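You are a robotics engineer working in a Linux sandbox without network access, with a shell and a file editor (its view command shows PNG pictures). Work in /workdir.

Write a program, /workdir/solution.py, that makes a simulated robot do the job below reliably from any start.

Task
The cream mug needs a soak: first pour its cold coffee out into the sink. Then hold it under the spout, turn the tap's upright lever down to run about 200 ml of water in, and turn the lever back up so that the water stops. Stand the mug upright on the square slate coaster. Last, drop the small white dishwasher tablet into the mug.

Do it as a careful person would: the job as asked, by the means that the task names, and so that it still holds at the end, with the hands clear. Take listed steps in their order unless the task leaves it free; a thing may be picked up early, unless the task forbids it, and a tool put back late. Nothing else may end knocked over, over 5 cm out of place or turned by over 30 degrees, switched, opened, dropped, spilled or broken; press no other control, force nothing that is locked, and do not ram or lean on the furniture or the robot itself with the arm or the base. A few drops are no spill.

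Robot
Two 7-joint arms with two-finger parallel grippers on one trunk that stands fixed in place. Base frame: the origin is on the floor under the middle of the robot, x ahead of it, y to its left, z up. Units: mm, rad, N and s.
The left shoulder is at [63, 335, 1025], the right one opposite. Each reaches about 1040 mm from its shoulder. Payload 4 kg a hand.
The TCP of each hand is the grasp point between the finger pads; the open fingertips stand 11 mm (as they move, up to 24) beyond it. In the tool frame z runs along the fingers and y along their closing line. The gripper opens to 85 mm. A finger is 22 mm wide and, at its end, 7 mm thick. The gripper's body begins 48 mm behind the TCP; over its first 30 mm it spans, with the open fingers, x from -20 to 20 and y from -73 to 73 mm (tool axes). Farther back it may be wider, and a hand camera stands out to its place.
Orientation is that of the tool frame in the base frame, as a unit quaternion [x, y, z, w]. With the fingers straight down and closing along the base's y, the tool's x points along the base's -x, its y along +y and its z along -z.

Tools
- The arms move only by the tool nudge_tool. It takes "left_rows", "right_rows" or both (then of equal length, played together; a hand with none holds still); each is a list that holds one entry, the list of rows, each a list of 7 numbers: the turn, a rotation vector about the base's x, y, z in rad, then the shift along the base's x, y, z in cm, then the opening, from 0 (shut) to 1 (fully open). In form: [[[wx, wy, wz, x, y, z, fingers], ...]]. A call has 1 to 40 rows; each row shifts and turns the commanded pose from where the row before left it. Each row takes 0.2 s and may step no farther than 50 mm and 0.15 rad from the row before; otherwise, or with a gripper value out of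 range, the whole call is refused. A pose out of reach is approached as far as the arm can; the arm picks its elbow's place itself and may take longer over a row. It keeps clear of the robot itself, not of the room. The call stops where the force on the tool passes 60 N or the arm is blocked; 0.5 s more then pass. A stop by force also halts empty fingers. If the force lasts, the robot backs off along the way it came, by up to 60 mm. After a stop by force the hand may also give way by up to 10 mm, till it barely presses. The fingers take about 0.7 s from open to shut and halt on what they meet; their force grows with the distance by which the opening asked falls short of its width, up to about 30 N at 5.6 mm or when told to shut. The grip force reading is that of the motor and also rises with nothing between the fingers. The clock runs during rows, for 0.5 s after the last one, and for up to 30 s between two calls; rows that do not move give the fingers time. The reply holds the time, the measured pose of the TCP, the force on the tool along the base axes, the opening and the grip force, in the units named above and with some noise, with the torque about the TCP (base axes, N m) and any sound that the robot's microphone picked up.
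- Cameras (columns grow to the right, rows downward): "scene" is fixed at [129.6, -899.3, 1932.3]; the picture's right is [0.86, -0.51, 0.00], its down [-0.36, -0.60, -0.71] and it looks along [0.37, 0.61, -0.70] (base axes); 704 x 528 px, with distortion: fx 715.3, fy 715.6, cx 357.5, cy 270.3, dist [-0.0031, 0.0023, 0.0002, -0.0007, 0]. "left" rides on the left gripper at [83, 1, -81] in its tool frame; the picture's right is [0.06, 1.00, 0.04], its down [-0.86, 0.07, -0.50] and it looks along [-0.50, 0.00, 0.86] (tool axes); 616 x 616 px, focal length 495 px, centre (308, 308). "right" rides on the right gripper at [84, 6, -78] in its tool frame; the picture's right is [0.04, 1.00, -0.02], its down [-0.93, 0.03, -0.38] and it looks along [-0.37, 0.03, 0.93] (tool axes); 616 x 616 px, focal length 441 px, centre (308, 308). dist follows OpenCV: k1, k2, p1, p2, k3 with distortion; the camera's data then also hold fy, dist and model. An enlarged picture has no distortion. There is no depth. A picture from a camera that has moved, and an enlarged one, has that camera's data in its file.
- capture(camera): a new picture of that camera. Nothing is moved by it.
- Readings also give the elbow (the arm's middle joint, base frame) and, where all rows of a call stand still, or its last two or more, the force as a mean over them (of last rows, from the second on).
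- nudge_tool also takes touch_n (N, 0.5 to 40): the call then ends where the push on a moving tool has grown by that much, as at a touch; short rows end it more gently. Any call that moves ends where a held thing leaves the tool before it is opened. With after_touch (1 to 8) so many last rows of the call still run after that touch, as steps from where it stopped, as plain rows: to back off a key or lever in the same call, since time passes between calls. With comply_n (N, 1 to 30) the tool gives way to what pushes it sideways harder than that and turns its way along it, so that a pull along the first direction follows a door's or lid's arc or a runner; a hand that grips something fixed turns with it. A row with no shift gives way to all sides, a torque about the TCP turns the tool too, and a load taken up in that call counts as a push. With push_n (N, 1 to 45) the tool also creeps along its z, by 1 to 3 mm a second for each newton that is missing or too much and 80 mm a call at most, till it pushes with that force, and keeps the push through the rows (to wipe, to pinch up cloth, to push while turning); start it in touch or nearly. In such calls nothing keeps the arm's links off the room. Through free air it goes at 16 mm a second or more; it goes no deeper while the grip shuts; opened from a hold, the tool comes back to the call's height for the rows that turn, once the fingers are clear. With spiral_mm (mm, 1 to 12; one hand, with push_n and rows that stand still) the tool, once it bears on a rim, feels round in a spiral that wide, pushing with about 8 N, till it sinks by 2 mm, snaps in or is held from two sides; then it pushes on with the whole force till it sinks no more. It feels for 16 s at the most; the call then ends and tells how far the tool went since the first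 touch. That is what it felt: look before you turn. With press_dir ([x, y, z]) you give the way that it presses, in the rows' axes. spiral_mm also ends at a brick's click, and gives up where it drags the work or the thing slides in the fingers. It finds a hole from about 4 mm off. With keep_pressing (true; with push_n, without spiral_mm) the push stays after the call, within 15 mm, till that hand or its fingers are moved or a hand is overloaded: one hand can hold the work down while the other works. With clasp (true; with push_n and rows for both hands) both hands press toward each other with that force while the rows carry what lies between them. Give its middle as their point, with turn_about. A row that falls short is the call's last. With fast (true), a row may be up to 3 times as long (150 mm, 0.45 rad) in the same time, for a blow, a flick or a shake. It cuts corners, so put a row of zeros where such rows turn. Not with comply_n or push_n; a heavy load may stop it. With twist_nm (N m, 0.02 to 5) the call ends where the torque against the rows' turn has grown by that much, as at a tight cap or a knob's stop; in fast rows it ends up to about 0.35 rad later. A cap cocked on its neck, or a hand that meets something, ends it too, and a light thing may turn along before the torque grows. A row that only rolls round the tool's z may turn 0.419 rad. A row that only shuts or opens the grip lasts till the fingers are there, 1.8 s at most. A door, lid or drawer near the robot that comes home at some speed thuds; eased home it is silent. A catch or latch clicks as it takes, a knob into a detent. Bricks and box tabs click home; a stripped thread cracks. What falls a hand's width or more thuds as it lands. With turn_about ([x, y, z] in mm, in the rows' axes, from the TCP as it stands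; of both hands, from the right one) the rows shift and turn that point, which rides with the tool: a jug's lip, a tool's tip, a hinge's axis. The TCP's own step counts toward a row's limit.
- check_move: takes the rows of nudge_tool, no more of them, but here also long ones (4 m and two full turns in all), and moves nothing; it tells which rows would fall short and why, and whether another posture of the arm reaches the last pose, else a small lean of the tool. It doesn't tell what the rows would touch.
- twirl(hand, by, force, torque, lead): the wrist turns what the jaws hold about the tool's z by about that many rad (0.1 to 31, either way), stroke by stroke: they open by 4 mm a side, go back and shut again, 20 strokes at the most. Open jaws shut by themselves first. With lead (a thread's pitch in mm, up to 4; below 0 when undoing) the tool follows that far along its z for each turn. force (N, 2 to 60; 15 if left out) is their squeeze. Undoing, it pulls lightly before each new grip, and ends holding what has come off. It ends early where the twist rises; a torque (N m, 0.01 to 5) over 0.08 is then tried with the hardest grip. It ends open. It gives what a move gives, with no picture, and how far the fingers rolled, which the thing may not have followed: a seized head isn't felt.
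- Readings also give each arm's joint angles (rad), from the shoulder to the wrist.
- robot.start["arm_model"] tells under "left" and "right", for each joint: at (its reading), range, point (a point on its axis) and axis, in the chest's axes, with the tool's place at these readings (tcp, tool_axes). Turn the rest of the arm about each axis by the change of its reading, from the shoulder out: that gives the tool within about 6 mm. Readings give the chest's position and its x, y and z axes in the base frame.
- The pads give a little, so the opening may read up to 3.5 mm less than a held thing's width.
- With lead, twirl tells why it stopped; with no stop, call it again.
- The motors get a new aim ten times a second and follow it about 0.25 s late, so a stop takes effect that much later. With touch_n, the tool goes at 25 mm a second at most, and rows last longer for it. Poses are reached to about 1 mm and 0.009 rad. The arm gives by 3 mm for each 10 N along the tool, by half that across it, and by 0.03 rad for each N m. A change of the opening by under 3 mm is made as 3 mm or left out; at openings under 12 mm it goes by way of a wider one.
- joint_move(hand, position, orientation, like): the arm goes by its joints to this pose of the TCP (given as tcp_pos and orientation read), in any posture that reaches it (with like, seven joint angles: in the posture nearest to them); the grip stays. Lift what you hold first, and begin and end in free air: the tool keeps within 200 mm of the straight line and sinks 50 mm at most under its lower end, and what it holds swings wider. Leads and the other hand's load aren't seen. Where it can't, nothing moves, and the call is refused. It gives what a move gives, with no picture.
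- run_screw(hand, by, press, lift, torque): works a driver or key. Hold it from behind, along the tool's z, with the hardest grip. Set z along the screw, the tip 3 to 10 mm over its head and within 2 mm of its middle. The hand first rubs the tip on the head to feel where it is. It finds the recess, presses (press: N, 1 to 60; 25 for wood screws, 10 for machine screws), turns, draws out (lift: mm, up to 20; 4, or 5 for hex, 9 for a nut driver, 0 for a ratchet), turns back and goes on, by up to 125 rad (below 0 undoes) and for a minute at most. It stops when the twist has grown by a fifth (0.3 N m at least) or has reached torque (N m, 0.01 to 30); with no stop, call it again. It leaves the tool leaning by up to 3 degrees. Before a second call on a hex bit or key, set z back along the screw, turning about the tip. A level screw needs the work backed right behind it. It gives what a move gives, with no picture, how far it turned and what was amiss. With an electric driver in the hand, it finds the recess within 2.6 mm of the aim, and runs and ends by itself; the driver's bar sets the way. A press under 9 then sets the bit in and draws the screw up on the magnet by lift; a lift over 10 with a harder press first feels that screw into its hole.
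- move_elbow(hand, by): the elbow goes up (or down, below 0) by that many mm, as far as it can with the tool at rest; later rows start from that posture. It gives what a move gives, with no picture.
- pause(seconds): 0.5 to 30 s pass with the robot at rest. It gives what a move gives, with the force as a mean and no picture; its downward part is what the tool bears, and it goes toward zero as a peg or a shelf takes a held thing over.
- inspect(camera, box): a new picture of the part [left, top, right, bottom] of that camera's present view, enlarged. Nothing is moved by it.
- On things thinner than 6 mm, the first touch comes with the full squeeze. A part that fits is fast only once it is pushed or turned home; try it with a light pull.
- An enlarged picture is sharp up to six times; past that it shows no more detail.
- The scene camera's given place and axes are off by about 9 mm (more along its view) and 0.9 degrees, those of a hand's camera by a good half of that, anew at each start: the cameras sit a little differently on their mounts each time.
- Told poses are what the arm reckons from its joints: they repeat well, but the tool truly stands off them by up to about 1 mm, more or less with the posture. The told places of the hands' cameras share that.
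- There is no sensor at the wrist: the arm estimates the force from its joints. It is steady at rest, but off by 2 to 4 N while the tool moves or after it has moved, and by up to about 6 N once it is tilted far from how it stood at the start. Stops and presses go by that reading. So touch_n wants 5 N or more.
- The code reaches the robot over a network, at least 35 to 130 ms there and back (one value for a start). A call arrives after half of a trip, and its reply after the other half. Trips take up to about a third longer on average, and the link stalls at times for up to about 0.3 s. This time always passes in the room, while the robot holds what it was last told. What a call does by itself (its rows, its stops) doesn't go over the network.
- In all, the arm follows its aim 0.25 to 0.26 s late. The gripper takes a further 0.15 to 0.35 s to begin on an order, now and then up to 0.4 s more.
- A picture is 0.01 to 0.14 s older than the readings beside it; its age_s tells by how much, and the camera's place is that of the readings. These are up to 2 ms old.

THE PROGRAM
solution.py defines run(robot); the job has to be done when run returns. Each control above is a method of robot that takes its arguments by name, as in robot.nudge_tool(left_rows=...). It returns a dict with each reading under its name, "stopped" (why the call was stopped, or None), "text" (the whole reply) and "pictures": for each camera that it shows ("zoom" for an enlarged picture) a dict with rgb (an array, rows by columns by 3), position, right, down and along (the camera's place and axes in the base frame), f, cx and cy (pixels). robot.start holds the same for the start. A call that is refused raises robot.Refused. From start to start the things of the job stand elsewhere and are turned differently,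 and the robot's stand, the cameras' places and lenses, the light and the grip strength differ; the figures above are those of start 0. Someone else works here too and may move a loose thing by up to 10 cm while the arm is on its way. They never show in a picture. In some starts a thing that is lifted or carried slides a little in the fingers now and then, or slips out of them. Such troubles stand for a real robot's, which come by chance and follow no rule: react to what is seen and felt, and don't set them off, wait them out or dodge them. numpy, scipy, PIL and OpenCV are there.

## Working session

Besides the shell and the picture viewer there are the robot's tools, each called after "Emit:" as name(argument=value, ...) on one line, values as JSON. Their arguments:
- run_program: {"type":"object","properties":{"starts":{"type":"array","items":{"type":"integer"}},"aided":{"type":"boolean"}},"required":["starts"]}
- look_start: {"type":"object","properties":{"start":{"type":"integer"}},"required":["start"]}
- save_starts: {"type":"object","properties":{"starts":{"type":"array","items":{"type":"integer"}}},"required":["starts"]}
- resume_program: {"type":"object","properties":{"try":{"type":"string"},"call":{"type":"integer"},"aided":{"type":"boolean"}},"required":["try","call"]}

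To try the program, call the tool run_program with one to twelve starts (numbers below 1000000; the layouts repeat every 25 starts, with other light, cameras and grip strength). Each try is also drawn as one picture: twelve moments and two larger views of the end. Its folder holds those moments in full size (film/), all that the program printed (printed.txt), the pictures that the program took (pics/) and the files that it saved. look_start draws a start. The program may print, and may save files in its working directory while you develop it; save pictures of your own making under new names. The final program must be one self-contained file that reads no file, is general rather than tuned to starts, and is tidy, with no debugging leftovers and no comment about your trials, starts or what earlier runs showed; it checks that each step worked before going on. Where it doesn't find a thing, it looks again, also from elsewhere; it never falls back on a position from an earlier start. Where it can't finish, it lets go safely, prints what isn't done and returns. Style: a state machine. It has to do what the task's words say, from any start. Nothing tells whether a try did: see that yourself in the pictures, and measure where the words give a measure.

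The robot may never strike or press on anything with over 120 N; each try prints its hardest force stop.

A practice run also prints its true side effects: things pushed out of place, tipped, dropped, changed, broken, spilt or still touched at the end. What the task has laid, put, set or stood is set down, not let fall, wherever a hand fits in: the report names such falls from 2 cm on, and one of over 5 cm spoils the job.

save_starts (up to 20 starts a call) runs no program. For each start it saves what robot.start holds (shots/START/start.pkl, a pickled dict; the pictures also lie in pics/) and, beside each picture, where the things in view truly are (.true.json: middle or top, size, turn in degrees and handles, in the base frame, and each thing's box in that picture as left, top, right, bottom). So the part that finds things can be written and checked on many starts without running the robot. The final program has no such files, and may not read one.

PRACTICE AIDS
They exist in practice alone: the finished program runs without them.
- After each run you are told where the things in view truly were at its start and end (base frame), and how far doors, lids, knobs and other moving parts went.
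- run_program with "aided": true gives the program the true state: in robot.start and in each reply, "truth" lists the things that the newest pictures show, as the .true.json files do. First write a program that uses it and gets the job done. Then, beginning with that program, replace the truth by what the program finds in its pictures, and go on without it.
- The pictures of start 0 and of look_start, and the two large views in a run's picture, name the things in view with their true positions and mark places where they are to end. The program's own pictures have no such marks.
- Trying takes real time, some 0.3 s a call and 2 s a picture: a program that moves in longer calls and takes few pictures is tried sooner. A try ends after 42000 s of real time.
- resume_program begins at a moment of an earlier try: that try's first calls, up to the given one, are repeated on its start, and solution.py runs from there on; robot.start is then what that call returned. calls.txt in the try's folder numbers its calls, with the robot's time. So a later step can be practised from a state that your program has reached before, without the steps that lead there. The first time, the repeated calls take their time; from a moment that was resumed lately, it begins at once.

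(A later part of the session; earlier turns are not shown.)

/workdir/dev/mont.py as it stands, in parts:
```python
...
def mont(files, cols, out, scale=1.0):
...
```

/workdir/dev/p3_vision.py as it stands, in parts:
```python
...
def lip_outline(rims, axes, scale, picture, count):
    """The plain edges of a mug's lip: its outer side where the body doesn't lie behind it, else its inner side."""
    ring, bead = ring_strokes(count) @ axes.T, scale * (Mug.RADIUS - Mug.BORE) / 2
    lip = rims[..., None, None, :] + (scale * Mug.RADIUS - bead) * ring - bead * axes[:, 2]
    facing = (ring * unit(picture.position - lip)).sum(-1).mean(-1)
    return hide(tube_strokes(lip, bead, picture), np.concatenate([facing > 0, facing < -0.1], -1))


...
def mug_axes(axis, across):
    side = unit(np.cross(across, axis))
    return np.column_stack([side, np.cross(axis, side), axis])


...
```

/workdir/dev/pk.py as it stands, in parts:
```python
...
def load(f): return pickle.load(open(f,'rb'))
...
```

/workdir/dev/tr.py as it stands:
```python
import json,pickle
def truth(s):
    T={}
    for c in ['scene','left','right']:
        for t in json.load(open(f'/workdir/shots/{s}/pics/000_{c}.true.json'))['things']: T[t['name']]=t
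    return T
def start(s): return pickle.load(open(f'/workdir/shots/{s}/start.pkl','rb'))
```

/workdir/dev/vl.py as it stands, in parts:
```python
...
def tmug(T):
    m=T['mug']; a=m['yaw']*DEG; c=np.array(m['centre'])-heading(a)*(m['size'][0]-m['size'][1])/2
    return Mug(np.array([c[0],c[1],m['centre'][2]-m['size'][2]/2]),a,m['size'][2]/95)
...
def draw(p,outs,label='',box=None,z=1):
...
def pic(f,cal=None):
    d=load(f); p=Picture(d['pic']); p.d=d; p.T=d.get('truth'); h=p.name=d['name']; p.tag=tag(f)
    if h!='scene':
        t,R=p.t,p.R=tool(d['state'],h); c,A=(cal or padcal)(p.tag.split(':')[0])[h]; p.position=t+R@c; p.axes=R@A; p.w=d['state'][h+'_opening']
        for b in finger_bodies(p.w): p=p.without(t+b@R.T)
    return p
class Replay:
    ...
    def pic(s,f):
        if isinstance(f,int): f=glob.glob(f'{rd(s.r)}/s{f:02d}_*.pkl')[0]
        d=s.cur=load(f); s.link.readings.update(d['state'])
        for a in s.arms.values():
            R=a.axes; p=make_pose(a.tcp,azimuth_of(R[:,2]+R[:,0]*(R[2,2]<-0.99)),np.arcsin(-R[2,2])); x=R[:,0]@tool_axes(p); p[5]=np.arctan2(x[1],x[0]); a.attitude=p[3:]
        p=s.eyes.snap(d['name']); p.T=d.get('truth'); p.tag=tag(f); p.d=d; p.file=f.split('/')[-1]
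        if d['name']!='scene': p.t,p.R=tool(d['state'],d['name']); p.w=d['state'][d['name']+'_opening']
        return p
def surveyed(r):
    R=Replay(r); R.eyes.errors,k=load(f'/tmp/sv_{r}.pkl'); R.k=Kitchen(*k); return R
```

```bash
cd /workdir/dev && sed -n 1,380p p5_job.py
```

```text
# ------------------------------------------------------------------------------------- the tap

WATER_ML, WATER_LEAST, WATER_MOST = 200.0, 182.0, 232.0


class Lever:
    """The tap's lever in a hand's grip. Logs its angle over time, since the flow goes with the angle."""
    ROW_S, DELAY_S, STEP = 0.2, 0.25, 5 * DEG

    def __init__(self, arm, kitchen):
        self.arm, self.kitchen = arm, kitchen
        self.idle_force = arm.reading("wrist_force")
        self.grip = self.aimed = arm.pose
        self.aim, self.lag, self.drag = 0.0, 0.0, 0.0
        self.log = []

    def seize(self, angle):
        """Shuts the fingers on the rod, which leans by this angle, and gives way to any side load."""
        width = self.arm.set_opening(0)
        across = self.arm.axes[:, 1]
        load = (self.arm.reading("wrist_force") - self.idle_force) @ across
        if abs(load) > 6:
            self.arm.send([np.append(np.zeros(3), 0.015 * load * across)] + [np.zeros(6)])
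        self.aimed = self.arm.pose
        self.grip = self.aimed - (lever_pose(self.kitchen, self.aimed, angle, 0.0) - self.aimed)
        self.grip[5], self.aim = 0.0, angle
        return 6 < width < 19

    @property
    def angle(self):
        spoke = np.subtract(Kitchen.LEVER_GRIP, Kitchen.LEVER_PIVOT) * self.kitchen.scale
        spoke = spoke + (self.arm.tcp - self.grip[:3]) @ self.kitchen.axes
        return np.arctan2(-spoke[0], spoke[2])

    @property
    def force(self):
        return abs((self.arm.reading("wrist_force") - self.idle_force) @ self.kitchen.axes[:, 0])

    def swing(self, aim):
        """Carries the aim round the pivot; the arm gives under the load, so the lever lags behind."""
        before = self.angle
        aims = np.linspace(self.aim, aim, int(np.ceil(abs(aim - self.aim) / self.STEP + 1e-6)) + 1)

        def angles():
            return np.maximum(np.clip(before, aims - self.lag, aims + self.lag), 0)

        poses = np.array([lever_pose(self.kitchen, self.grip, *pair) for pair in zip(aims, angles())])[1:]
        stopped = self.arm.follow([poses], aim=self.aimed)
        if stopped:
            self.aim, self.aimed = self.angle, self.arm.pose
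            raise Setback(f"the lever hand stopped: {stopped}")
        self.aim, self.aimed = aim, poses[-1]
        if aim > before + 2 * DEG:
            self.lag, self.drag = np.clip(aim - self.angle, 0, 10 * DEG), self.force
        times = self.arm.link.clock - 0.5 + self.DELAY_S - self.ROW_S * np.arange(len(aims))[::-1]
        self.log += list(zip(times, angles()))

    def swept(self, until):
        """The lever's angle summed over time, in rad s."""
        times, angles = np.array(self.log + [(max(until, self.log[-1][0]), self.log[-1][1])]).T
        return np.sum(np.diff(times) * (angles[1:] + angles[:-1]) / 2)

    def closing_sweep(self):
        """What a closing that begins now will add to that sum."""
        speed = self.STEP / self.ROW_S
        return self.angle * (0.1 + self.DELAY_S + (self.aim - self.angle + self.lag + self.angle / 2) / speed)

    def open(self, angle):
        if not self.log:
            self.swing(11 * DEG)
        self.swing(angle + self.lag)

    def shut(self):
        """Pushes the lever up against its stop. A part of the push stays, so that nothing draws it back."""
        firm = np.clip(self.drag + 14, 36, 46)
        self.swing(-self.lag / 2)
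        for _ in range(12):
            if self.force > firm or self.angle < -3.5 * DEG:
                break
            self.swing(self.aim - np.clip((firm + 4 - self.force) / 10, 0.8, 2) * DEG)
        self.swing(self.aim + 0.6 * (self.angle - self.aim))


# ------------------------------------------------------------------------------------- the job

@dataclass
class Hold:
    """The mug in a hand: the plan's grip, and where the mug was last seen in the tool frame."""
    arm: Arm
    grip: int
    turn: int
    planned_pitch: float
    rim: np.ndarray
    axis: np.ndarray
    bias: float = 0.0       # of the seen tilt, known from when the mug still stood

    @property
    def pitch(self):
        """The hand's pitch that has the mug upright."""
        return np.arctan2(-self.axis[2], self.axis[0]) - self.bias

    def corrected(self, pose):
        """The pose that has the mug where the planned pose would have had it."""
        rim = pose[:3] + rim_offset(pose[3], self.planned_pitch)
        pose = make_pose(rim, pose[3], self.pitch)
        return moved(pose, -tool_axes(pose) @ self.rim)

    @property
    def is_poor(self):
        rim = tool_axes(make_pose(np.zeros(3), 0.0, self.pitch)) @ self.rim
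        return rim[2] < 12 or rim[0] > 15 or abs(self.pitch - self.planned_pitch) > 14 * DEG


class State(Enum):
    SURVEY = auto()
    PICK_MUG = auto()
    CARRY_MUG = auto()
    POUR = auto()
    FILL = auto()
    FILL_STANDING = auto()
    SET_DOWN = auto()
    CHECK_MUG = auto()
    PICK_TABLET = auto()
    DROP_TABLET = auto()
    RECOVER = auto()
    DONE = auto()


class Job:
    """Each state is a method of that name, which does its step, checks it and returns the next state."""
    MOST_STEPS, MOST_SETBACKS = 90, 12

    def __init__(self, robot):
        self.link = Link(robot)
        self.arms = {hand: Arm(self.link, hand) for hand in HANDS}
        self.eyes = Eyes(self.link, self.arms)
        self.kitchen = self.mug = self.coaster = self.tablet = None
        self.clutter = []
        self.surveyed, self.setbacks = False, 0
        self.parked = set()
        self.plan = self.hold = self.lever = None
        self.tablet_hold = None             # the arm, and the tablet's middle in its tool frame
        self.contents, self.water = Contents.COFFEE, 0.0
        self.flow = 90.0                    # ml/s for each rad of the lever, until it is measured
        self.tap_hand = None                # the hand that opened the tap, until it is seen shut
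        self.on_coaster = self.tablet_dropped = self.tablet_in = False

    def run(self):
        state = State.SURVEY
        try:
            for _ in range(self.MOST_STEPS):
                if state is State.DONE or self.setbacks > self.MOST_SETBACKS:
                    break
                print(f"{self.link.clock:6.1f} s  {state.name}")
                try:
                    state = getattr(self, state.name.lower())()
                except Setback as setback:
                    print(f"          {setback}")
                    state, self.setbacks = State.RECOVER, self.setbacks + 1
        finally:
            self.finish()

    # Moving about

    def other(self, arm):
        return self.arms[HANDS[1 - HANDS.index(arm.name)]]

    def obstacles(self, arm=None, without=()):
        loose = [self.mug if self.hold is None else None,
                 None if self.tablet_hold or self.tablet_dropped else self.tablet]
        posts = [post for thing in loose if thing and not any(thing is x for x in without) for post in thing.posts()]
        return Obstacles(self.kitchen, self.clutter + posts, arm and self.other(arm).present_balls())

    def park_pose(self, arm):
        bearing = arm.side * np.clip(arm.side * self.kitchen.yaw + 50 * DEG, 25 * DEG, 90 * DEG)
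        place = arm.shoulder + 400 * heading(bearing)
        return make_pose((place[0], place[1], self.kitchen.top + 330), bearing, 60 * DEG)

    def park(self, arm):
        if arm.name in self.parked:
            return
        pose, bearing = self.park_pose(arm), arm.bearing(arm.tcp)
        # Failing that pose, any other will do that is high and near the shoulder: there the joints may swing freely.
        goals = [pose] + [make_pose(np.append((arm.shoulder + radius * heading(bearing))[:2], pose[2]), arm.pose[3], pitch)
                          for radius in (430, 520, 600) for pitch in (arm.pose[4], 50 * DEG, 25 * DEG)]
        paths = (arm.route(goal, self.obstacles(arm), thorough=thorough) for goal in goals for thorough in (False, True))
        path = next((path for path in paths if path is not None), None)
        if path is None:
            arm.raise_elbow(10)
            raise Setback(f"no clear way back for the {arm.name} arm")
        arm.run(path)
        arm.unwind(pose)
        self.parked.add(arm.name)

    def freshen(self, arm):
        """Gets the arm out of a wound-up posture."""
        if not (self.hold and self.hold.arm is arm):
            return self.park(arm)
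        for bearing, lean in itertools.product((arm.bearing(arm.tcp), self.park_pose(arm)[3]), (0.25, -0.3)):
            pose = arm.straight_wrist_pose(bearing, self.hold.pitch, lean)
            if self.obstacles(arm).gap(arm.planned_balls(pose, load=arm.load)) > 50:
                path = arm.route(pose, self.obstacles(arm), pace=Arm.SMOOTH, thorough=True)
                if path is not None:
                    arm.run(path)
                    arm.raise_elbow(4)
                    with suppress(Setback):
                        arm.unwind(pose, most_tilt=16 * DEG)
                    return

    def travel(self, options, aim, alone=True):
        """Takes the first of the options (arm, goal, poses to follow it, tag) with a clear way; returns its tag."""
        options = list(options)
        for fresh in (False, True):
            prepared = set()
            for rank, (arm, goal, then, tag) in enumerate(options if fresh else options[:4]):
                if arm.name not in prepared:
                    prepared.add(arm.name)
                    if alone:
                        self.park(self.other(arm))
                    if fresh:
                        self.freshen(arm)
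                    arm.raise_elbow(10 if fresh else 70)
                pace = Arm.SMOOTH if arm.grip == 0 else Arm.BRISK
                reserve = 0.2 if fresh else 0.5
                path = arm.route(goal, self.obstacles(arm), then, pace, False, reserve)
                if path is None and rank % 5 == 0:
                    path = arm.route(goal, self.obstacles(arm), then, pace, True, reserve)
                if path is not None:
                    self.parked.discard(arm.name)
                    arm.run(path)
                    if not then or arm.rehearse(np.vstack(arm.straight(then, Arm.BRISK))) is not None:
                        return tag
        raise Setback(f"found no clear way {aim}")

    def look_at(self, target, distance, pitch, azimuth=None, hands=HANDS):
        """A picture of the target by the camera of whichever free hand gets the better view."""
        options = [(cost + 0.3 * (hand in self.parked), self.arms[hand], pose) for hand in hands
                   for cost, pose in views(self.arms[hand], self.eyes.mounts[hand], target, distance, pitch,
                                           self.obstacles(), azimuth)]
        options.sort(key=lambda option: option[0])
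        arm = self.travel(((arm, pose, (), arm) for _, arm, pose in options), "to a viewpoint")
        return self.eyes.snap(arm.name)

    def scan(self, stations):
        """Pictures of the worktop beside the sink; a station is (u, v, distance, pitch, azimuth from u)."""
        return [self.look_at(self.kitchen.point((u, v, 0)), distance, pitch * DEG, self.kitchen.yaw + turn * DEG)
                for u, v, distance, pitch, turn in stations]

    def search(self, find, name):
        """Looks for a thing all over the worktop, from other places each time, until it is found."""
        for stations in (((-60, -360, 470, 45, -30), (-80, -540, 470, 45, 10)),
                         ((60, -380, 400, 35, 25), (-170, -360, 400, 55, 0), (-120, -620, 400, 45, -40))):
            thing = find(self.scan(stations) + [self.eyes.snap("scene")])
            if thing:
                return thing
        raise Setback(f"the {name} is not to be seen")

    def hover_pose(self, arm, near):
        """Where to stop for a look on the way to the pose near a thing."""
        inward = -heading(arm.bearing(near))
        poses = np.array([moved(near, 50 * np.cos(near[4]) * UP, back=80), moved(near, 70 * UP + 60 * inward),
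                          moved(near, 70 * UP), moved(near, 30 * UP + 40 * inward), near])
        return poses[np.argmin(np.minimum(arm.strain(poses, self.obstacles()), [9, 9, 9, 9, 5]) + np.arange(5) / 4)]

    def withdraw(self, arm):
        """Draws the open hand back from between things."""
        near = moved(arm.pose, back=STAND_OFF)
        for pose in (near, moved(near, -40 * heading(arm.bearing(near))), moved(arm.pose, 40 * UP)):
            if arm.rehearse(arm.straight([pose], Arm.SMOOTH)[0]) is not None:
                return arm.go(pose, pace=(18.0, 0.1))

    # States

    def survey(self):
        self.kitchen = self.spot_sink()
        for arm in self.arms.values():
            arm.unwind(self.park_pose(arm))
            self.parked.add(arm.name)
        pictures = []
        for turn in (0, 25):
            for hand in HANDS:
                azimuth = self.kitchen.yaw - self.arms[hand].side * (20 + turn) * DEG
                pictures.append(self.look_at(self.kitchen.point((10, 0, 0)), 560, 30 * DEG, azimuth, [hand]))
                self.eyes.calibrate(hand, pictures[-1])
            kitchen = self.eyes.measure_kitchen(pictures, self.kitchen)
            if kitchen:
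                break
        else:
            raise Setback("the hand cameras don't confirm the sink")
        self.kitchen = kitchen
        self.clutter = likely_clutter(kitchen)
        pictures = self.scan(((-10, -360, 480, 40, 15), (-80, -560, 480, 45, -30))) + [self.eyes.snap("scene")]
        self.clutter = find_clutter(pictures, kitchen)
        self.mug = self.locate(find_mug, "mug", pictures)
        self.coaster = self.locate(find_coaster, "coaster", pictures)
        self.tablet = find_tablet(pictures, kitchen, mug=self.mug)
        self.surveyed = True
        return State.PICK_MUG

    def locate(self, find, name, pictures=(), near=None):
        """Finds a thing near its last place, else anywhere in these pictures, else by a new search."""
        def attempt(shots, hint=None):
            return find(shots, self.kitchen, hint, self.mug) if shots else None

        return (near and attempt(pictures, near)) or attempt(pictures) or self.search(attempt, name)

    def pick_mug(self):
        self.mug = self.mug or self.locate(find_mug, "mug")
        self.plan = MugPlan(self.arms, self.mug, self.coaster, self.obstacles(without=[self.mug]))

        def options():
            for grip, turn, azimuth in self.plan.picks(self.contents):
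                hand, pitch = self.plan.grips[grip]
                pose = mug_grip(self.mug, self.mug.foot, azimuth, pitch)
                near = moved(pose, back=STAND_OFF)
                yield (self.arms[hand], self.hover_pose(self.arms[hand], near), (near, pose, moved(pose, LIFT * UP)),
                       (self.arms[hand], grip, turn, azimuth, pitch))

        arm, grip, turn, azimuth, pitch = self.travel(options(), "to the mug")
        planned, hover = self.mug, arm.pose
        for close in (False, True):
            self.mug = find_mug([self.eyes.snap(arm.name)], self.kitchen, self.mug)
            if not self.mug or norm((self.mug.foot - planned.foot)[:2]) > 14 \
                    or abs(wrap(self.mug.handle - planned.handle)) > 12 * DEG:
                print("          the mug is not as it was seen before")
                if close:
                    arm.go(hover)
                return State.PICK_MUG
            pose = mug_grip(self.mug, self.mug.foot, azimuth, pitch)
            arm.go(moved(pose, back=52 if close else STAND_OFF))
        if arm.feel(pose, 10):
            raise Setback("the hand met something on its way round the mug")
        width = arm.set_opening(0)
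        if abs(width - 2 * self.mug.radius) > 5:
            arm.set_opening(FULL_OPENING)
            raise Setback(f"the fingers shut to {width:.0f} mm, which is not the mug's width")
        self.hold = Hold(arm, grip, turn, pitch, (self.mug.rim - arm.tcp) @ arm.axes, UP @ arm.axes)
        arm.load = mug_load(self.mug, self.contents, pitch, self.mug.handle - azimuth)
        upright = self.hold.pitch
        self.watch_hold()
        self.hold.bias = np.clip(self.hold.pitch - upright, -3 * DEG, 3 * DEG)
        lifted = moved(pose, LIFT * UP)
        if arm.overload(lifted, arm.load.mass) > 0:
            arm.brace(self.kitchen.top + 110)
        seated = self.hold.rim
        arm.go(moved(pose, 14 * UP), pace=(5.0, 0.05))
        self.watch_hold()
        if norm(self.hold.rim - seated) < 6:
            arm.go(lifted, pace=Arm.SLOW)
            self.watch_hold()
        if norm(self.hold.rim - seated) > 6:
            print("          the mug slid in the fingers")
            self.lower_mug(self.mug.foot[2], self.mug.handle, 10)
            return State.PICK_MUG
        if arm.overload(lifted, arm.load.mass) > 0:
            arm.go(arm.drawn_in(lifted, arm.load.mass), pace=Arm.SLOW)
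        return State.CARRY_MUG

    def has_mug(self):
        return self.hold.arm.grip == 0 and self.hold.arm.opening > 2 * self.mug.radius - 12

    def watch_hold(self):
        """Sees how the mug sits in the fingers now; returns the picture and the mug's rim and axis in it."""
        if not self.has_mug():
            raise Setback("the mug has left the fingers")
        arm, hold = self.hold.arm, self.hold
        picture = self.eyes.snap(arm.name)
        rim, axis = arm.tcp + arm.axes @ hold.rim, arm.axes @ hold.axis
        rim, axis = find_held_rim(picture, self.mug, rim, axis, arm.axes[:, 1]) or (rim, axis)
        hold.rim, hold.axis = (rim - arm.tcp) @ arm.axes, axis @ arm.axes
        return picture, rim, axis

    def carry_mug(self):
        self.watch_hold()
        if self.hold.is_poor or not self.plan.can_act(self.contents, self.hold.grip, self.hold.turn):
            return State.SET_DOWN
        return State.POUR if self.contents is Contents.COFFEE else State.FILL

    def pour(self):
        hold, arm = self.hold, self.hold.arm
```

```bash
cd /workdir/dev && sed -n 381,760p p5_job.py
```

```text
        ways = pours(arm, self.mug, hold.pitch, MugPlan.TURNS[hold.turn], self.obstacles())
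        pose, tipped = self.travel(((arm, way[1], (way[2], way[1]), way[1:]) for way in ways), "over the bowl")
        arm.go(tipped, pace=(10.0, 0.075))
        self.link.call("pause", seconds=2.5)
        arm.go(pose, pace=Arm.BRISK)
        picture, rim, axis = self.watch_hold()
        if holds_coffee(picture, self.mug, rim, axis):
            raise Setback("there is still coffee in the mug")
        self.contents, self.water = Contents.NOTHING, 0.0
        return State.CARRY_MUG

    def take_lever(self, arm, grips, alone):
        """Goes to the lever, sees just where it is, and grips it."""
        def options():
            for grip in grips:
                pulled = lever_pose(self.kitchen, grip, LEVER_ANGLE, LEVER_ANGLE)
                near = moved(grip, back=STAND_OFF)
                pushed = lever_pose(self.kitchen, grip, LEVER_PUSH, 0.0)
                yield arm, self.hover_pose(arm, near), (near, grip, pulled, pushed), grip

        if abs(arm.opening - LEVER_OPENING) > 5:
            arm.set_opening(LEVER_OPENING)
        grip = self.travel(options(), "to the lever", alone)
        pictures = [self.eyes.snap(arm.name)]
        arm.go(moved(grip, back=STAND_OFF))
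        seen = find_lever(pictures + [self.eyes.snap(arm.name)], self.kitchen)
        if not seen:
            raise Setback("the lever is not to be seen")
        shift, angle = seen
        grip = moved(lever_pose(self.kitchen, grip, angle, angle), shift)
        arm.go(moved(grip, back=36))
        if arm.feel(grip, 10):
            raise Setback("the hand met something on its way round the lever")
        self.lever = Lever(arm, replace(self.kitchen, origin=self.kitchen.origin + shift))
        if not self.lever.seize(angle):
            self.lever = None
            arm.set_opening(LEVER_OPENING)
            raise Setback("the fingers missed the lever")

    def leave_lever(self):
        """Lets the lever go and sees that it stands upright."""
        lever, self.lever = self.lever, None
        lever.arm.set_opening(LEVER_OPENING)
        lever.arm.go(moved(lever.grip, back=STAND_OFF), pace=(18.0, 0.1))
        seen = find_lever([self.eyes.snap(lever.arm.name)], lever.kitchen, known=True)
        if not seen or seen[1] > 0:
            raise Setback("the lever is not seen upright")
        self.tap_hand = None

    def run_water(self, amount, gauge=None):
        """Opens the tap and shuts it when this much has run; `gauge` tells how much is in the mug meanwhile."""
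        lever = self.lever
        before = lever.swept(self.link.clock) if lever.log else 0.0
        self.tap_hand = lever.arm
        lever.open(np.clip(amount / (5 * self.flow), 6 * DEG, 16 * DEG))
        flows = []
        for _ in range(40):
            seen = gauge(self.water + self.flow * (lever.swept(self.link.clock) - before)) if gauge else None
            swept = lever.swept(self.link.clock - 0.3) - before
            if seen and seen > self.water + 50:
                flows.append((seen - self.water) / swept)
                self.flow = np.clip(np.median(flows[-3:]), 30, 300)
            lever.arm.send(np.zeros((1, 6)))
            left = amount / self.flow - (lever.swept(self.link.clock) - before) - lever.closing_sweep()
            wait = left / max(lever.angle, 2 * DEG)
            if wait < 1.5:
                break
        time.sleep(float(np.clip(wait, 0, 1.5)))
        lever.shut()
        return lever.swept(self.link.clock) - before

    def judge_water(self):
        print(f"          the mug holds {self.water:.0f} ml")
        if self.water > WATER_MOST:
            self.contents = Contents.COFFEE     # too much: it is poured out again
        elif self.water >= WATER_LEAST:
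            self.contents = Contents.WATER

    def fill(self):
        hold, holder = self.hold, self.hold.arm
        holder.load = replace(holder.load, mass=Contents.WATER.value)

        def gauge(guess):
            picture, rim, axis = self.watch_hold()
            return water_volume(picture, self.mug, rim, axis, guess)

        setups = self.plan.setups[hold.grip]
        holds = list({tuple(pose): pose for _, pose, _ in setups}.values())
        pose = self.travel(((holder, hold.corrected(pose), (), pose) for pose in holds), "under the spout")
        self.take_lever(self.other(holder), [grip for _, p, grip in setups if np.array_equal(p, pose)], False)
        while self.contents is Contents.NOTHING:
            self.watch_hold()
            if norm(hold.corrected(pose)[:3] - holder.tcp) > 5 or abs(hold.pitch - holder.pose[4]) > 4 * DEG:
                holder.follow(holder.straight([hold.corrected(pose)], Arm.SLOW))
            before, swept = self.water, self.run_water(WATER_ML - self.water, gauge)
            self.water = gauge(before + self.flow * swept) or before + self.flow * swept
            self.judge_water()
            if self.water < before + 5:
                raise Setback("no water came into the mug")
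        self.leave_lever()
        if (gauge(self.water) or 0) > self.water + 10:
            self.tap_hand = self.other(holder)
            raise Setback("the water still runs")
        return State.CARRY_MUG

    def look_into_mug(self):
        picture = self.look_at(self.mug.rim, 330, 35 * DEG)
        self.mug = find_mug([picture], self.kitchen, self.mug) or self.mug
        return picture

    def fill_standing(self):
        levers = [(cost, self.arms[hand], grip) for hand in HANDS for grip, cost in zip(*self.plan.levers[hand])]
        if not levers:
            raise Setback("neither hand reaches the lever")
        arm = min(levers, key=lambda lever: lever[0])[1]
        print("          the hands can't reach spout and lever at once, so the mug stands under the spout")
        self.take_lever(arm, self.plan.levers[arm.name][0][:12], True)
        amount = min(WATER_ML - self.water, 140)
        swept, before = self.run_water(amount), self.water
        self.water += amount
        self.leave_lever()
        arm.set_opening(FULL_OPENING)
        self.water = water_volume(self.look_into_mug(), self.mug, self.mug.rim, UP, self.water)
        if amount > 60:
            self.flow = np.clip((self.water - before) / swept, 30, 300)
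        self.judge_water()
        return State.FILL_STANDING if self.contents is Contents.NOTHING else State.PICK_MUG

    def stand_mug(self, puts):
        """Stands the held mug on the first of these (spot, azimuth) that it gets to; returns that spot."""
        hold, arm = self.hold, self.hold.arm

        def options():
            for spot, azimuth in puts:
                pose = mug_grip(self.mug, self.plan.spots[spot], azimuth, hold.planned_pitch)
                down = hold.corrected(pose)
                above = moved(down, LIFT * UP)
                yield arm, arm.drawn_in(above, arm.load.mass), (above, down, moved(down, back=STAND_OFF)), (spot, pose)

        spot, pose = self.travel(options(), "to stand the mug down")
        self.watch_hold()
        down = hold.corrected(pose)
        if arm.overload(down, arm.load.mass) > 0:
            arm.brace(self.kitchen.top + 110)
        arm.go(moved(down, 24 * UP), pace=Arm.SLOW)
        self.lower_mug(self.plan.spots[spot][2], pose[3] + MugPlan.TURNS[hold.turn], 14 if spot == MugPlan.BOWL else 6)
        return spot

    def lower_mug(self, level, handle, doubt):
        """Lowers the mug until it touches, at about this level, and lets it go."""
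        hold, arm = self.hold, self.hold.arm
        height = self.mug.rim[2] - self.mug.foot[2]
        down = moved(arm.pose, (level + height - (arm.tcp + arm.axes @ hold.rim)[2]) * UP)
        if arm.tcp[2] > down[2] + doubt + 5:
            arm.go(moved(down, (doubt + 3) * UP), pace=Arm.SLOW)
        arm.follow(arm.straight([moved(down, -doubt * UP)], (1.6, 0.03)), touch_n=7)
        self.mug = replace(self.mug, foot=np.append((arm.tcp + arm.axes @ hold.rim)[:2], level), handle=handle)
        self.let_mug_go()
        self.withdraw(arm)

    def let_mug_go(self):
        arm, self.hold = self.hold.arm, None
        arm.load = NO_LOAD
        arm.set_opening(FULL_OPENING)

    def set_down(self):
        hold, arm = self.hold, self.hold.arm
        if self.contents is Contents.WATER:
            self.park(self.other(arm))
            coaster = find_coaster([self.eyes.snap("scene")], self.kitchen, self.coaster)
            if coaster and norm(coaster.top - self.coaster.top) > 15:
                self.coaster = coaster
            self.plan = MugPlan(self.arms, self.mug, self.coaster, self.obstacles())
        puts = self.plan.puts(self.contents, hold.grip, hold.turn, leeway=1 + self.setbacks)
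        spot = self.stand_mug(puts or self.plan.refuges(hold.grip, hold.turn))
        if spot == MugPlan.COASTER:
            return State.CHECK_MUG
        self.mug = find_mug([self.eyes.snap(arm.name)], self.kitchen, self.mug)
        return State.FILL_STANDING if spot == MugPlan.BOWL and self.mug else State.PICK_MUG

    def check_mug(self):
        """Sees that the mug stands on the coaster and, once the tablet is dropped, that it lies inside."""
        picture = self.look_at((self.mug.foot + self.mug.rim) / 2, 270, 50 * DEG)
        self.mug = self.locate(find_mug, "mug", [picture], self.mug)
        self.coaster = self.locate(find_coaster, "coaster", [picture], self.coaster)
        self.on_coaster = norm((self.mug.foot - self.coaster.top)[:2]) < 12
        if self.tablet_dropped and not self.tablet_in:
            self.tablet_in = holds_tablet(picture, self.mug)
            if not self.tablet_in:
                self.tablet = self.locate(find_tablet, "tablet")
                self.tablet_dropped = False
        if not self.on_coaster:
            return State.PICK_MUG
        return State.DONE if self.tablet_in else State.PICK_TABLET

    def tablet_drops(self, arm, middle):
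        """(cost, pose) that have the held tablet in the mug's mouth, best first."""
        turn, pitch, height = combinations(np.arange(-60, 61, 20) * DEG, np.arange(5, 86, 10) * DEG, (-8, 4, 14, 26))
        poses = make_pose(self.mug.rim + height[:, None] * UP, arm.bearing(self.mug.rim) + turn, pitch)
        poses = moved(poses, -tool_axes(poses) @ middle)
        costs = np.max([arm.strain(p, self.obstacles(), 45.0) for p in (poses, moved(poses, 35 * UP))], 0)
        costs = np.where(height > 26 - 36 * pitch, costs + height / 30, np.inf)
        return [(costs[i], poses[i]) for i, in best(costs, 10)]

    def tablet_picks(self, tablet, hands=HANDS):
        """(cost, arm, grip, width), best first; a hand that can't take it on to the mug comes last."""
        grips, widths = tablet_grips(tablet)
        obstacles, picks = self.obstacles(without=[self.tablet]), []
        obstacles.posts += [(top - 3 * UP, radius) for top, radius in self.coaster.posts()]
        for arm in (self.arms[hand] for hand in hands):
            onward = min((cost for cost, _ in self.tablet_drops(arm, np.array([0, 0, 18.0]))), default=10.0)
            costs = np.max([arm.strain(p, obstacles, 62.0) for p in (
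                grips, moved(grips, back=STAND_OFF), moved(grips, LIFT * UP))], 0)
            costs += onward + 0.5 * np.cos(grips[:, 4]) + widths / 60
            picks += [(costs[i], arm, grips[i], widths[i]) for i, in best(costs, 6)]
        return sorted(picks, key=lambda pick: pick[0])

    def pick_tablet(self):
        self.tablet = self.tablet or self.locate(find_tablet, "tablet")

        def options():
            for _, arm, grip, _ in self.tablet_picks(self.tablet):
                near = moved(grip, back=STAND_OFF)
                yield arm, self.hover_pose(arm, near), (near, grip, moved(grip, LIFT * UP)), (arm, grip)

        arm, grip = self.travel(options(), "to the tablet")
        planned, hover = self.tablet, arm.pose
        for close in (False, True):
            self.tablet = find_tablet([self.eyes.snap(arm.name)], self.kitchen, self.tablet, self.mug)
            if not self.tablet or norm((self.tablet.top - planned.top)[:2]) > 14:
                print("          the tablet is not where it was seen before")
                if close:
                    arm.go(hover)
                return State.PICK_TABLET
            grips, widths = tablet_grips(self.tablet)
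            same = np.argmin(np.abs(wrap(grips[:, 3:5] - grip[3:5])).sum(1))
            grip, width = grips[same], widths[same]
            if close:
                arm.set_opening(width + 24)
            arm.go(moved(grip, back=24 if close else STAND_OFF))
        if arm.feel(grip, 8):
            if norm(arm.tcp - grip[:3]) > 7:
                raise Setback("the hand met something on its way round the tablet")
            arm.go(moved(arm.pose, 3 * UP))
        held = arm.set_opening(0)
        if abs(held - width) > 6:
            raise Setback(f"the fingers shut to {held:.0f} mm, which is not the tablet's width")
        self.tablet_hold = arm, (self.tablet.top - UP * self.tablet.size[2] / 2 - arm.tcp) @ arm.axes
        arm.go(moved(grip, LIFT * UP), pace=Arm.SLOW)
        return State.DROP_TABLET

    def has_tablet(self):
        return self.tablet_hold[0].grip == 0 and self.tablet_hold[0].opening > 9

    def lay_tablet(self, spots):
        """Lays the held tablet on the first of these spots that the hand gets to."""
        arm, middle = self.tablet_hold
        poses = [make_pose(spot + UP * self.tablet.size[2] / 2, arm.bearing(spot), arm.pose[4]) for spot in spots]
        poses = [moved(pose, -tool_axes(pose) @ middle) for pose in poses]
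        azimuth = arm.pose[3]
        spot, pose = self.travel(((arm, moved(pose, LIFT * UP), (pose,), (spot, pose))
                                  for spot, pose in zip(spots, poses)), "to lay the tablet down")
        arm.feel(pose, 7)
        arm.set_opening(arm.opening + 20)
        self.tablet_hold = None
        self.tablet = replace(self.tablet, top=spot + UP * self.tablet.size[2], yaw=self.tablet.yaw + pose[3] - azimuth)
        self.withdraw(arm)
        arm.set_opening(FULL_OPENING)

    def drop_tablet(self):
        arm, middle = self.tablet_hold
        if not self.has_tablet():
            raise Setback("the tablet has left the fingers")
        drops = self.tablet_drops(arm, middle)
        if not drops:
            # Out of this hand's reach: hand it over by way of a spot that is near both shoulders.
            spots = MugPlan.free_spots(self.mug, self.coaster, self.obstacles())
            self.lay_tablet(sorted(spots, key=lambda spot: max(norm(spot - a.shoulder) for a in self.arms.values())))
            return State.PICK_TABLET
        arm.load = Load(np.array([[*middle, 22.0]]), 0.0)
        try:
            pose = self.travel(((arm, moved(pose, 35 * UP), (pose,), pose) for _, pose in drops), "over the mug")
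        finally:
            arm.load = NO_LOAD
        if not self.has_tablet():
            raise Setback("the tablet has left the fingers")
        mug = find_mug([self.eyes.snap(arm.name), self.eyes.snap("scene")], self.kitchen, self.mug)
        if mug and norm((mug.foot - self.mug.foot)[:2]) > 10:
            print("          the mug is not where it was seen before")
            self.mug = mug
            return State.DROP_TABLET
        if arm.feel(pose, 7) and self.has_tablet():
            raise Setback("the hand met something over the mug")
        arm.set_opening(arm.opening + 9)
        self.tablet_hold, self.tablet_dropped = None, True
        arm.go(moved(pose, 35 * UP), pace=Arm.SLOW)
        arm.set_opening(FULL_OPENING)
        return State.CHECK_MUG

    def secure_tap(self):
        """Shuts the tap if it may be running."""
        if self.tap_hand and not self.lever:
            obstacles = self.obstacles(self.tap_hand)
            self.take_lever(self.tap_hand, lever_grips(self.tap_hand, obstacles)[0][:12], self.hold is None)
        if self.lever:
            try:
                self.lever.shut()
            finally:
                self.leave_lever()

    def free_hands(self):
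        """Forgets what has left the fingers, and draws the empty hands back and opens them."""
        if self.hold and not self.has_mug():
            self.let_mug_go()
            self.mug = None
        if self.tablet_hold and not self.has_tablet():
            self.tablet_dropped = norm((self.tablet_hold[0].tcp - self.mug.rim)[:2]) < 70
            self.tablet_hold = self.tablet = None
        busy = [self.hold and self.hold.arm, self.tablet_hold and self.tablet_hold[0]]
        for arm in self.arms.values():
            if arm not in busy and arm.name not in self.parked:
                if arm.grip == 0:
                    arm.set_opening(arm.opening + 20)
                if arm.tcp[2] < self.kitchen.top + 160:
                    self.withdraw(arm)
                self.park(arm)
            if arm not in busy and arm.grip < 1:
                arm.set_opening(FULL_OPENING)

    def recover(self):
        if not self.surveyed:
            return State.SURVEY
        self.secure_tap()
        self.free_hands()
        if self.hold:
            arm = self.hold.arm
            if abs(arm.pose[5]) > 0.01:
                arm.go(moved(arm.pose, roll=-arm.pose[5]))
            return State.CARRY_MUG
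        if self.tablet_hold:
            return State.DROP_TABLET
        self.mug = self.mug or self.locate(find_mug, "mug")
        if self.contents is Contents.WATER and self.mug.foot[2] > self.kitchen.top - 50:
            return State.CHECK_MUG
        under_spout = norm((self.mug.foot - self.kitchen.point(Kitchen.OUTLET))[:2]) < 18
        return State.FILL_STANDING if under_spout and self.contents is Contents.NOTHING else State.PICK_MUG

    def put_all_down(self):
        if self.hold:
            self.stand_mug(self.plan.refuges(self.hold.grip, self.hold.turn))
        if self.tablet_hold:
            spots = MugPlan.free_spots(self.mug, self.coaster, self.obstacles())
            self.lay_tablet(sorted(spots, key=lambda spot: norm(spot - self.tablet_hold[0].tcp)))

    def finish(self):
        """Leaves the tap shut and the hands empty and clear, and says what isn't done."""
        if self.surveyed:
            for step in (self.secure_tap, self.free_hands, self.put_all_down, self.free_hands):
                try:
                    step()
                except Setback as setback:
                    print(f"          {setback}")
        undone = [step for step, done in (
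            ("pouring the mug out", self.contents is not Contents.COFFEE),
            ("running the water in", self.contents is Contents.WATER),
            ("shutting the tap", self.tap_hand is None),
            ("standing the mug on the coaster", self.on_coaster),
            ("dropping the tablet in", self.tablet_in),
            ("clearing the hands", len(self.parked) == len(HANDS))) if not done]
        print("Not done: " + "; ".join(undone) if undone else "The job is done.")


def run(robot):
    Job(robot).run()
```

```bash
cd /workdir/dev && ls /tmp/sv_*.pkl /tmp/held_*.pkl; cat pk.py mont.py; ls ../runs/013_start4 | head -70; cat t7.py
```

```text
/tmp/held_13.1.pkl
/tmp/held_13.12.pkl
/tmp/held_13.13.pkl
/tmp/held_13.20.pkl
/tmp/held_13.3.pkl
/tmp/held_13.4.pkl
/tmp/held_13.5.pkl
/tmp/held_13.7.pkl
/tmp/held_13.8.pkl
/tmp/held_13.9.pkl
/tmp/held_9.0.pkl
/tmp/sv_13.1.pkl
/tmp/sv_13.12.pkl
/tmp/sv_13.13.pkl
/tmp/sv_13.20.pkl
/tmp/sv_13.3.pkl
/tmp/sv_13.4.pkl
/tmp/sv_13.5.pkl
/tmp/sv_13.7.pkl
/tmp/sv_13.8.pkl
/tmp/sv_13.9.pkl
/tmp/sv_9.0.pkl
import sys,pickle,cv2,glob
from mont import mont
def load(f): return pickle.load(open(f,'rb'))
def rd(r):
    r=str(r)
    if '.' in r:
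        a,b=r.split('.'); return f'/workdir/runs/{int(a):03d}_start{b}'
    return glob.glob(f'/workdir/runs/{int(r):03d}_*')[0]
def get(r,n): return load(glob.glob(f'{rd(r)}/s{int(n):02d}_*.pkl')[0])
if __name__=='__main__':
    ims=[]; r=sys.argv[1]
    for n in sys.argv[4:]:
        if ':' in n: r,n=n.split(':')
        i=get(r,n)['pic']['rgb'][...,::-1].copy(); cv2.putText(i,f'{r}:{n}',(5,22),0,0.8,(255,255,0),2); ims.append(i)
    mont(ims,int(sys.argv[2]),'/workdir/dev/m.png',float(sys.argv[3]))
import sys, cv2, numpy as np
def mont(files, cols, out, scale=1.0):
    ims=[cv2.imread(f) if isinstance(f,str) else f for f in files]
    h=max(i.shape[0] for i in ims); w=max(i.shape[1] for i in ims)
    rows=(len(ims)+cols-1)//cols
    M=np.zeros((rows*h,cols*w,3),np.uint8)
    for k,i in enumerate(ims):
        M[(k//cols)*h:(k//cols)*h+i.shape[0],(k%cols)*w:(k%cols)*w+i.shape[1]]=i
    if scale!=1: M=cv2.resize(M,None,fx=scale,fy=scale,interpolation=cv2.INTER_AREA)
    cv2.imwrite(out,M)
if __name__=='__main__':
    mont(sys.argv[4:],int(sys.argv[2]),sys.argv[1],float(sys.argv[3]))
calls.txt
film
film.png
pics
printed.txt
s01_left_survey-look_at.pkl
s02_left_survey-calibrate.pkl
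s03_right_survey-look_at.pkl
s04_right_survey-calibrate.pkl
s05_right_survey-scan-look_at.pkl
s06_right_survey-scan-look_at.pkl
s07_scene_survey.pkl
s08_right_pick_mug.pkl
s09_right_pick_mug.pkl
s10_right_pick_mug-watch_hold.pkl
s11_right_carry_mug-watch_hold.pkl
s12_right_pour-watch_hold.pkl
s13_right_carry_mug-watch_hold.pkl
s14_right_set_down-stand_mug-watch_hold.pkl
s15_right_set_down.pkl
s16_left_pick_mug.pkl
s17_left_pick_mug.pkl
s18_left_pick_mug-watch_hold.pkl
s19_left_carry_mug-watch_hold.pkl
s20_right_fill-take_lever.pkl
s21_right_fill-take_lever.pkl
s22_left_fill-watch_hold.pkl
s23_left_x.pkl
s24_left_x.pkl
s25_left_x.pkl
s26_left_x.pkl
s27_left_x.pkl
s28_left_x.pkl
s29_left_fill-gauge-watch_hold.pkl
s30_right_fill-leave_lever.pkl
s31_left_fill-gauge-watch_hold.pkl
s32_left_carry_mug-watch_hold.pkl
s33_scene_set_down.pkl
s34_left_set_down-stand_mug-watch_hold.pkl
s35_left_set_down.pkl
s36_right_pick_mug.pkl
s37_right_pick_mug.pkl
s38_right_check_mug-look_at.pkl
s39_right_pick_mug.pkl
s40_right_pick_mug.pkl
s41_right_pick_mug-watch_hold.pkl
s42_right_carry_mug-watch_hold.pkl
s43_scene_set_down.pkl
s44_right_set_down-stand_mug-watch_hold.pkl
s45_right_check_mug-look_at.pkl
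s46_right_pick_tablet.pkl
s47_right_pick_tablet.pkl
s48_right_drop_tablet.pkl
s49_scene_drop_tablet.pkl
s50_right_check_mug-look_at.pkl
solution.py
start.pkl
from vl import *
from multiprocessing import Pool
cv2.setNumThreads(1)
def one(r):
    R=surveyed(r); k=R.k; rng=np.random.default_rng(0); out=[]
    for f in files('',[r]):
        if not f.endswith(('pick_mug.pkl','t_set_down.pkl','check_mug-look_at.pkl','into_mug-look_at.pkl','drop_tablet.pkl')): continue
        p=R.pic(f); M=tmug(p.T)
        if p.T['mug']['tilt']>1: continue
        m=find_mug([p],k,Mug(M.foot+rng.normal(0,1,3)*[5,5,1.5],M.handle+rng.normal()*.08,k.scale))
        if m is None: print(p.tag,p.file,'none'); continue
        e=m.foot-M.foot; a=wrap(m.handle-M.handle)/DEG; out.append([*e,a,m.dbg[0][1],e@p.axes[:,0]])
        if norm(e)>4.5 or abs(a)>7 or m.dbg[0][1]<0.7: print(p.tag,p.file,e,round(a),m.dbg)
    return out
with Pool(2) as P: o=np.concatenate(P.map(one,RUNS))
print(len(o),np.percentile(o,[5,50,95],axis=0).round(2).tolist())
```

```bash
cd /workdir/dev && cat > v1.py <<'E'
from vl import *
ims=[]
for r,ns in (('13.4',(10,18,29)),('13.1',(10,)),('13.9',(10,)),('13.20',(10,))):
    R=surveyed(r); H=load(f'/tmp/held_{r}.pkl')
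    for n in ns:
        fs=[f for f in H if f.split('/')[-1].startswith(f's{n:02d}')] or [f for f in H if 'pick_mug' in f]
        f=fs[0]; p=R.pic(f); M=tmug(p.T); a,b=H[f]
        ims.append(draw(p,[lip_outline(a,mug_axes(b,p.R[:,1]),R.k.scale,p,48),lip_outline(M.rim,np.eye(3),R.k.scale,p,48)],p.tag,None,1))
        print(p.tag,a-M.rim,p.T['mug'])
mont(ims,3,'m.png')
E
python3 v1.py
```

```text
13.4:10 [ 0.8 -0.1 -1.6] {'name': 'mug', 'centre': [659.0, -415.0, 928.0], 'size': [113.0, 76.0, 93.0], 'yaw': 78.0, 'tilt': 0, 'foot_top_z': [882.0, 974.0], 'handles': [[670.0, -364.0, 936.0]]}
13.4:18 [ 3.9 -1.2  2.5] {'name': 'mug', 'centre': [734.0, -173.0, 928.0], 'size': [113.0, 76.0, 93.0], 'yaw': 11.0, 'tilt': 0, 'foot_top_z': [882.0, 974.0], 'handles': [[785.0, -162.0, 936.0]]}
13.4:29 [3.3 0.6 2.6] {'name': 'mug', 'centre': [823.0, 99.0, 882.0], 'size': [113.0, 76.0, 93.0], 'yaw': 21.0, 'tilt': 0, 'foot_top_z': [835.0, 928.0], 'handles': [[872.0, 118.0, 889.0]]}
13.1:10 [-0.2  0.1  2.5] {'name': 'mug', 'centre': [695.0, -255.0, 936.0], 'size': [112.0, 76.0, 92.0], 'yaw': -61.0, 'tilt': 0, 'foot_top_z': [890.0, 983.0], 'handles': [[720.0, -300.0, 944.0]]}
13.9:10 [ 2.2 -1.   1.3] {'name': 'mug', 'centre': [683.0, 24.0, 972.0], 'size': [118.0, 79.0, 97.0], 'yaw': -32.0, 'tilt': 0, 'foot_top_z': [924.0, 1021.0], 'handles': [[729.0, -5.0, 980.0]]}
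13.20:10 [-0.4  0.8  3.3] {'name': 'mug', 'centre': [620.0, -308.0, 941.0], 'size': [114.0, 77.0, 93.0], 'yaw': -48.0, 'tilt': 0, 'foot_top_z': [894.0, 987.0], 'handles': [[655.0, -347.0, 949.0]]}
```

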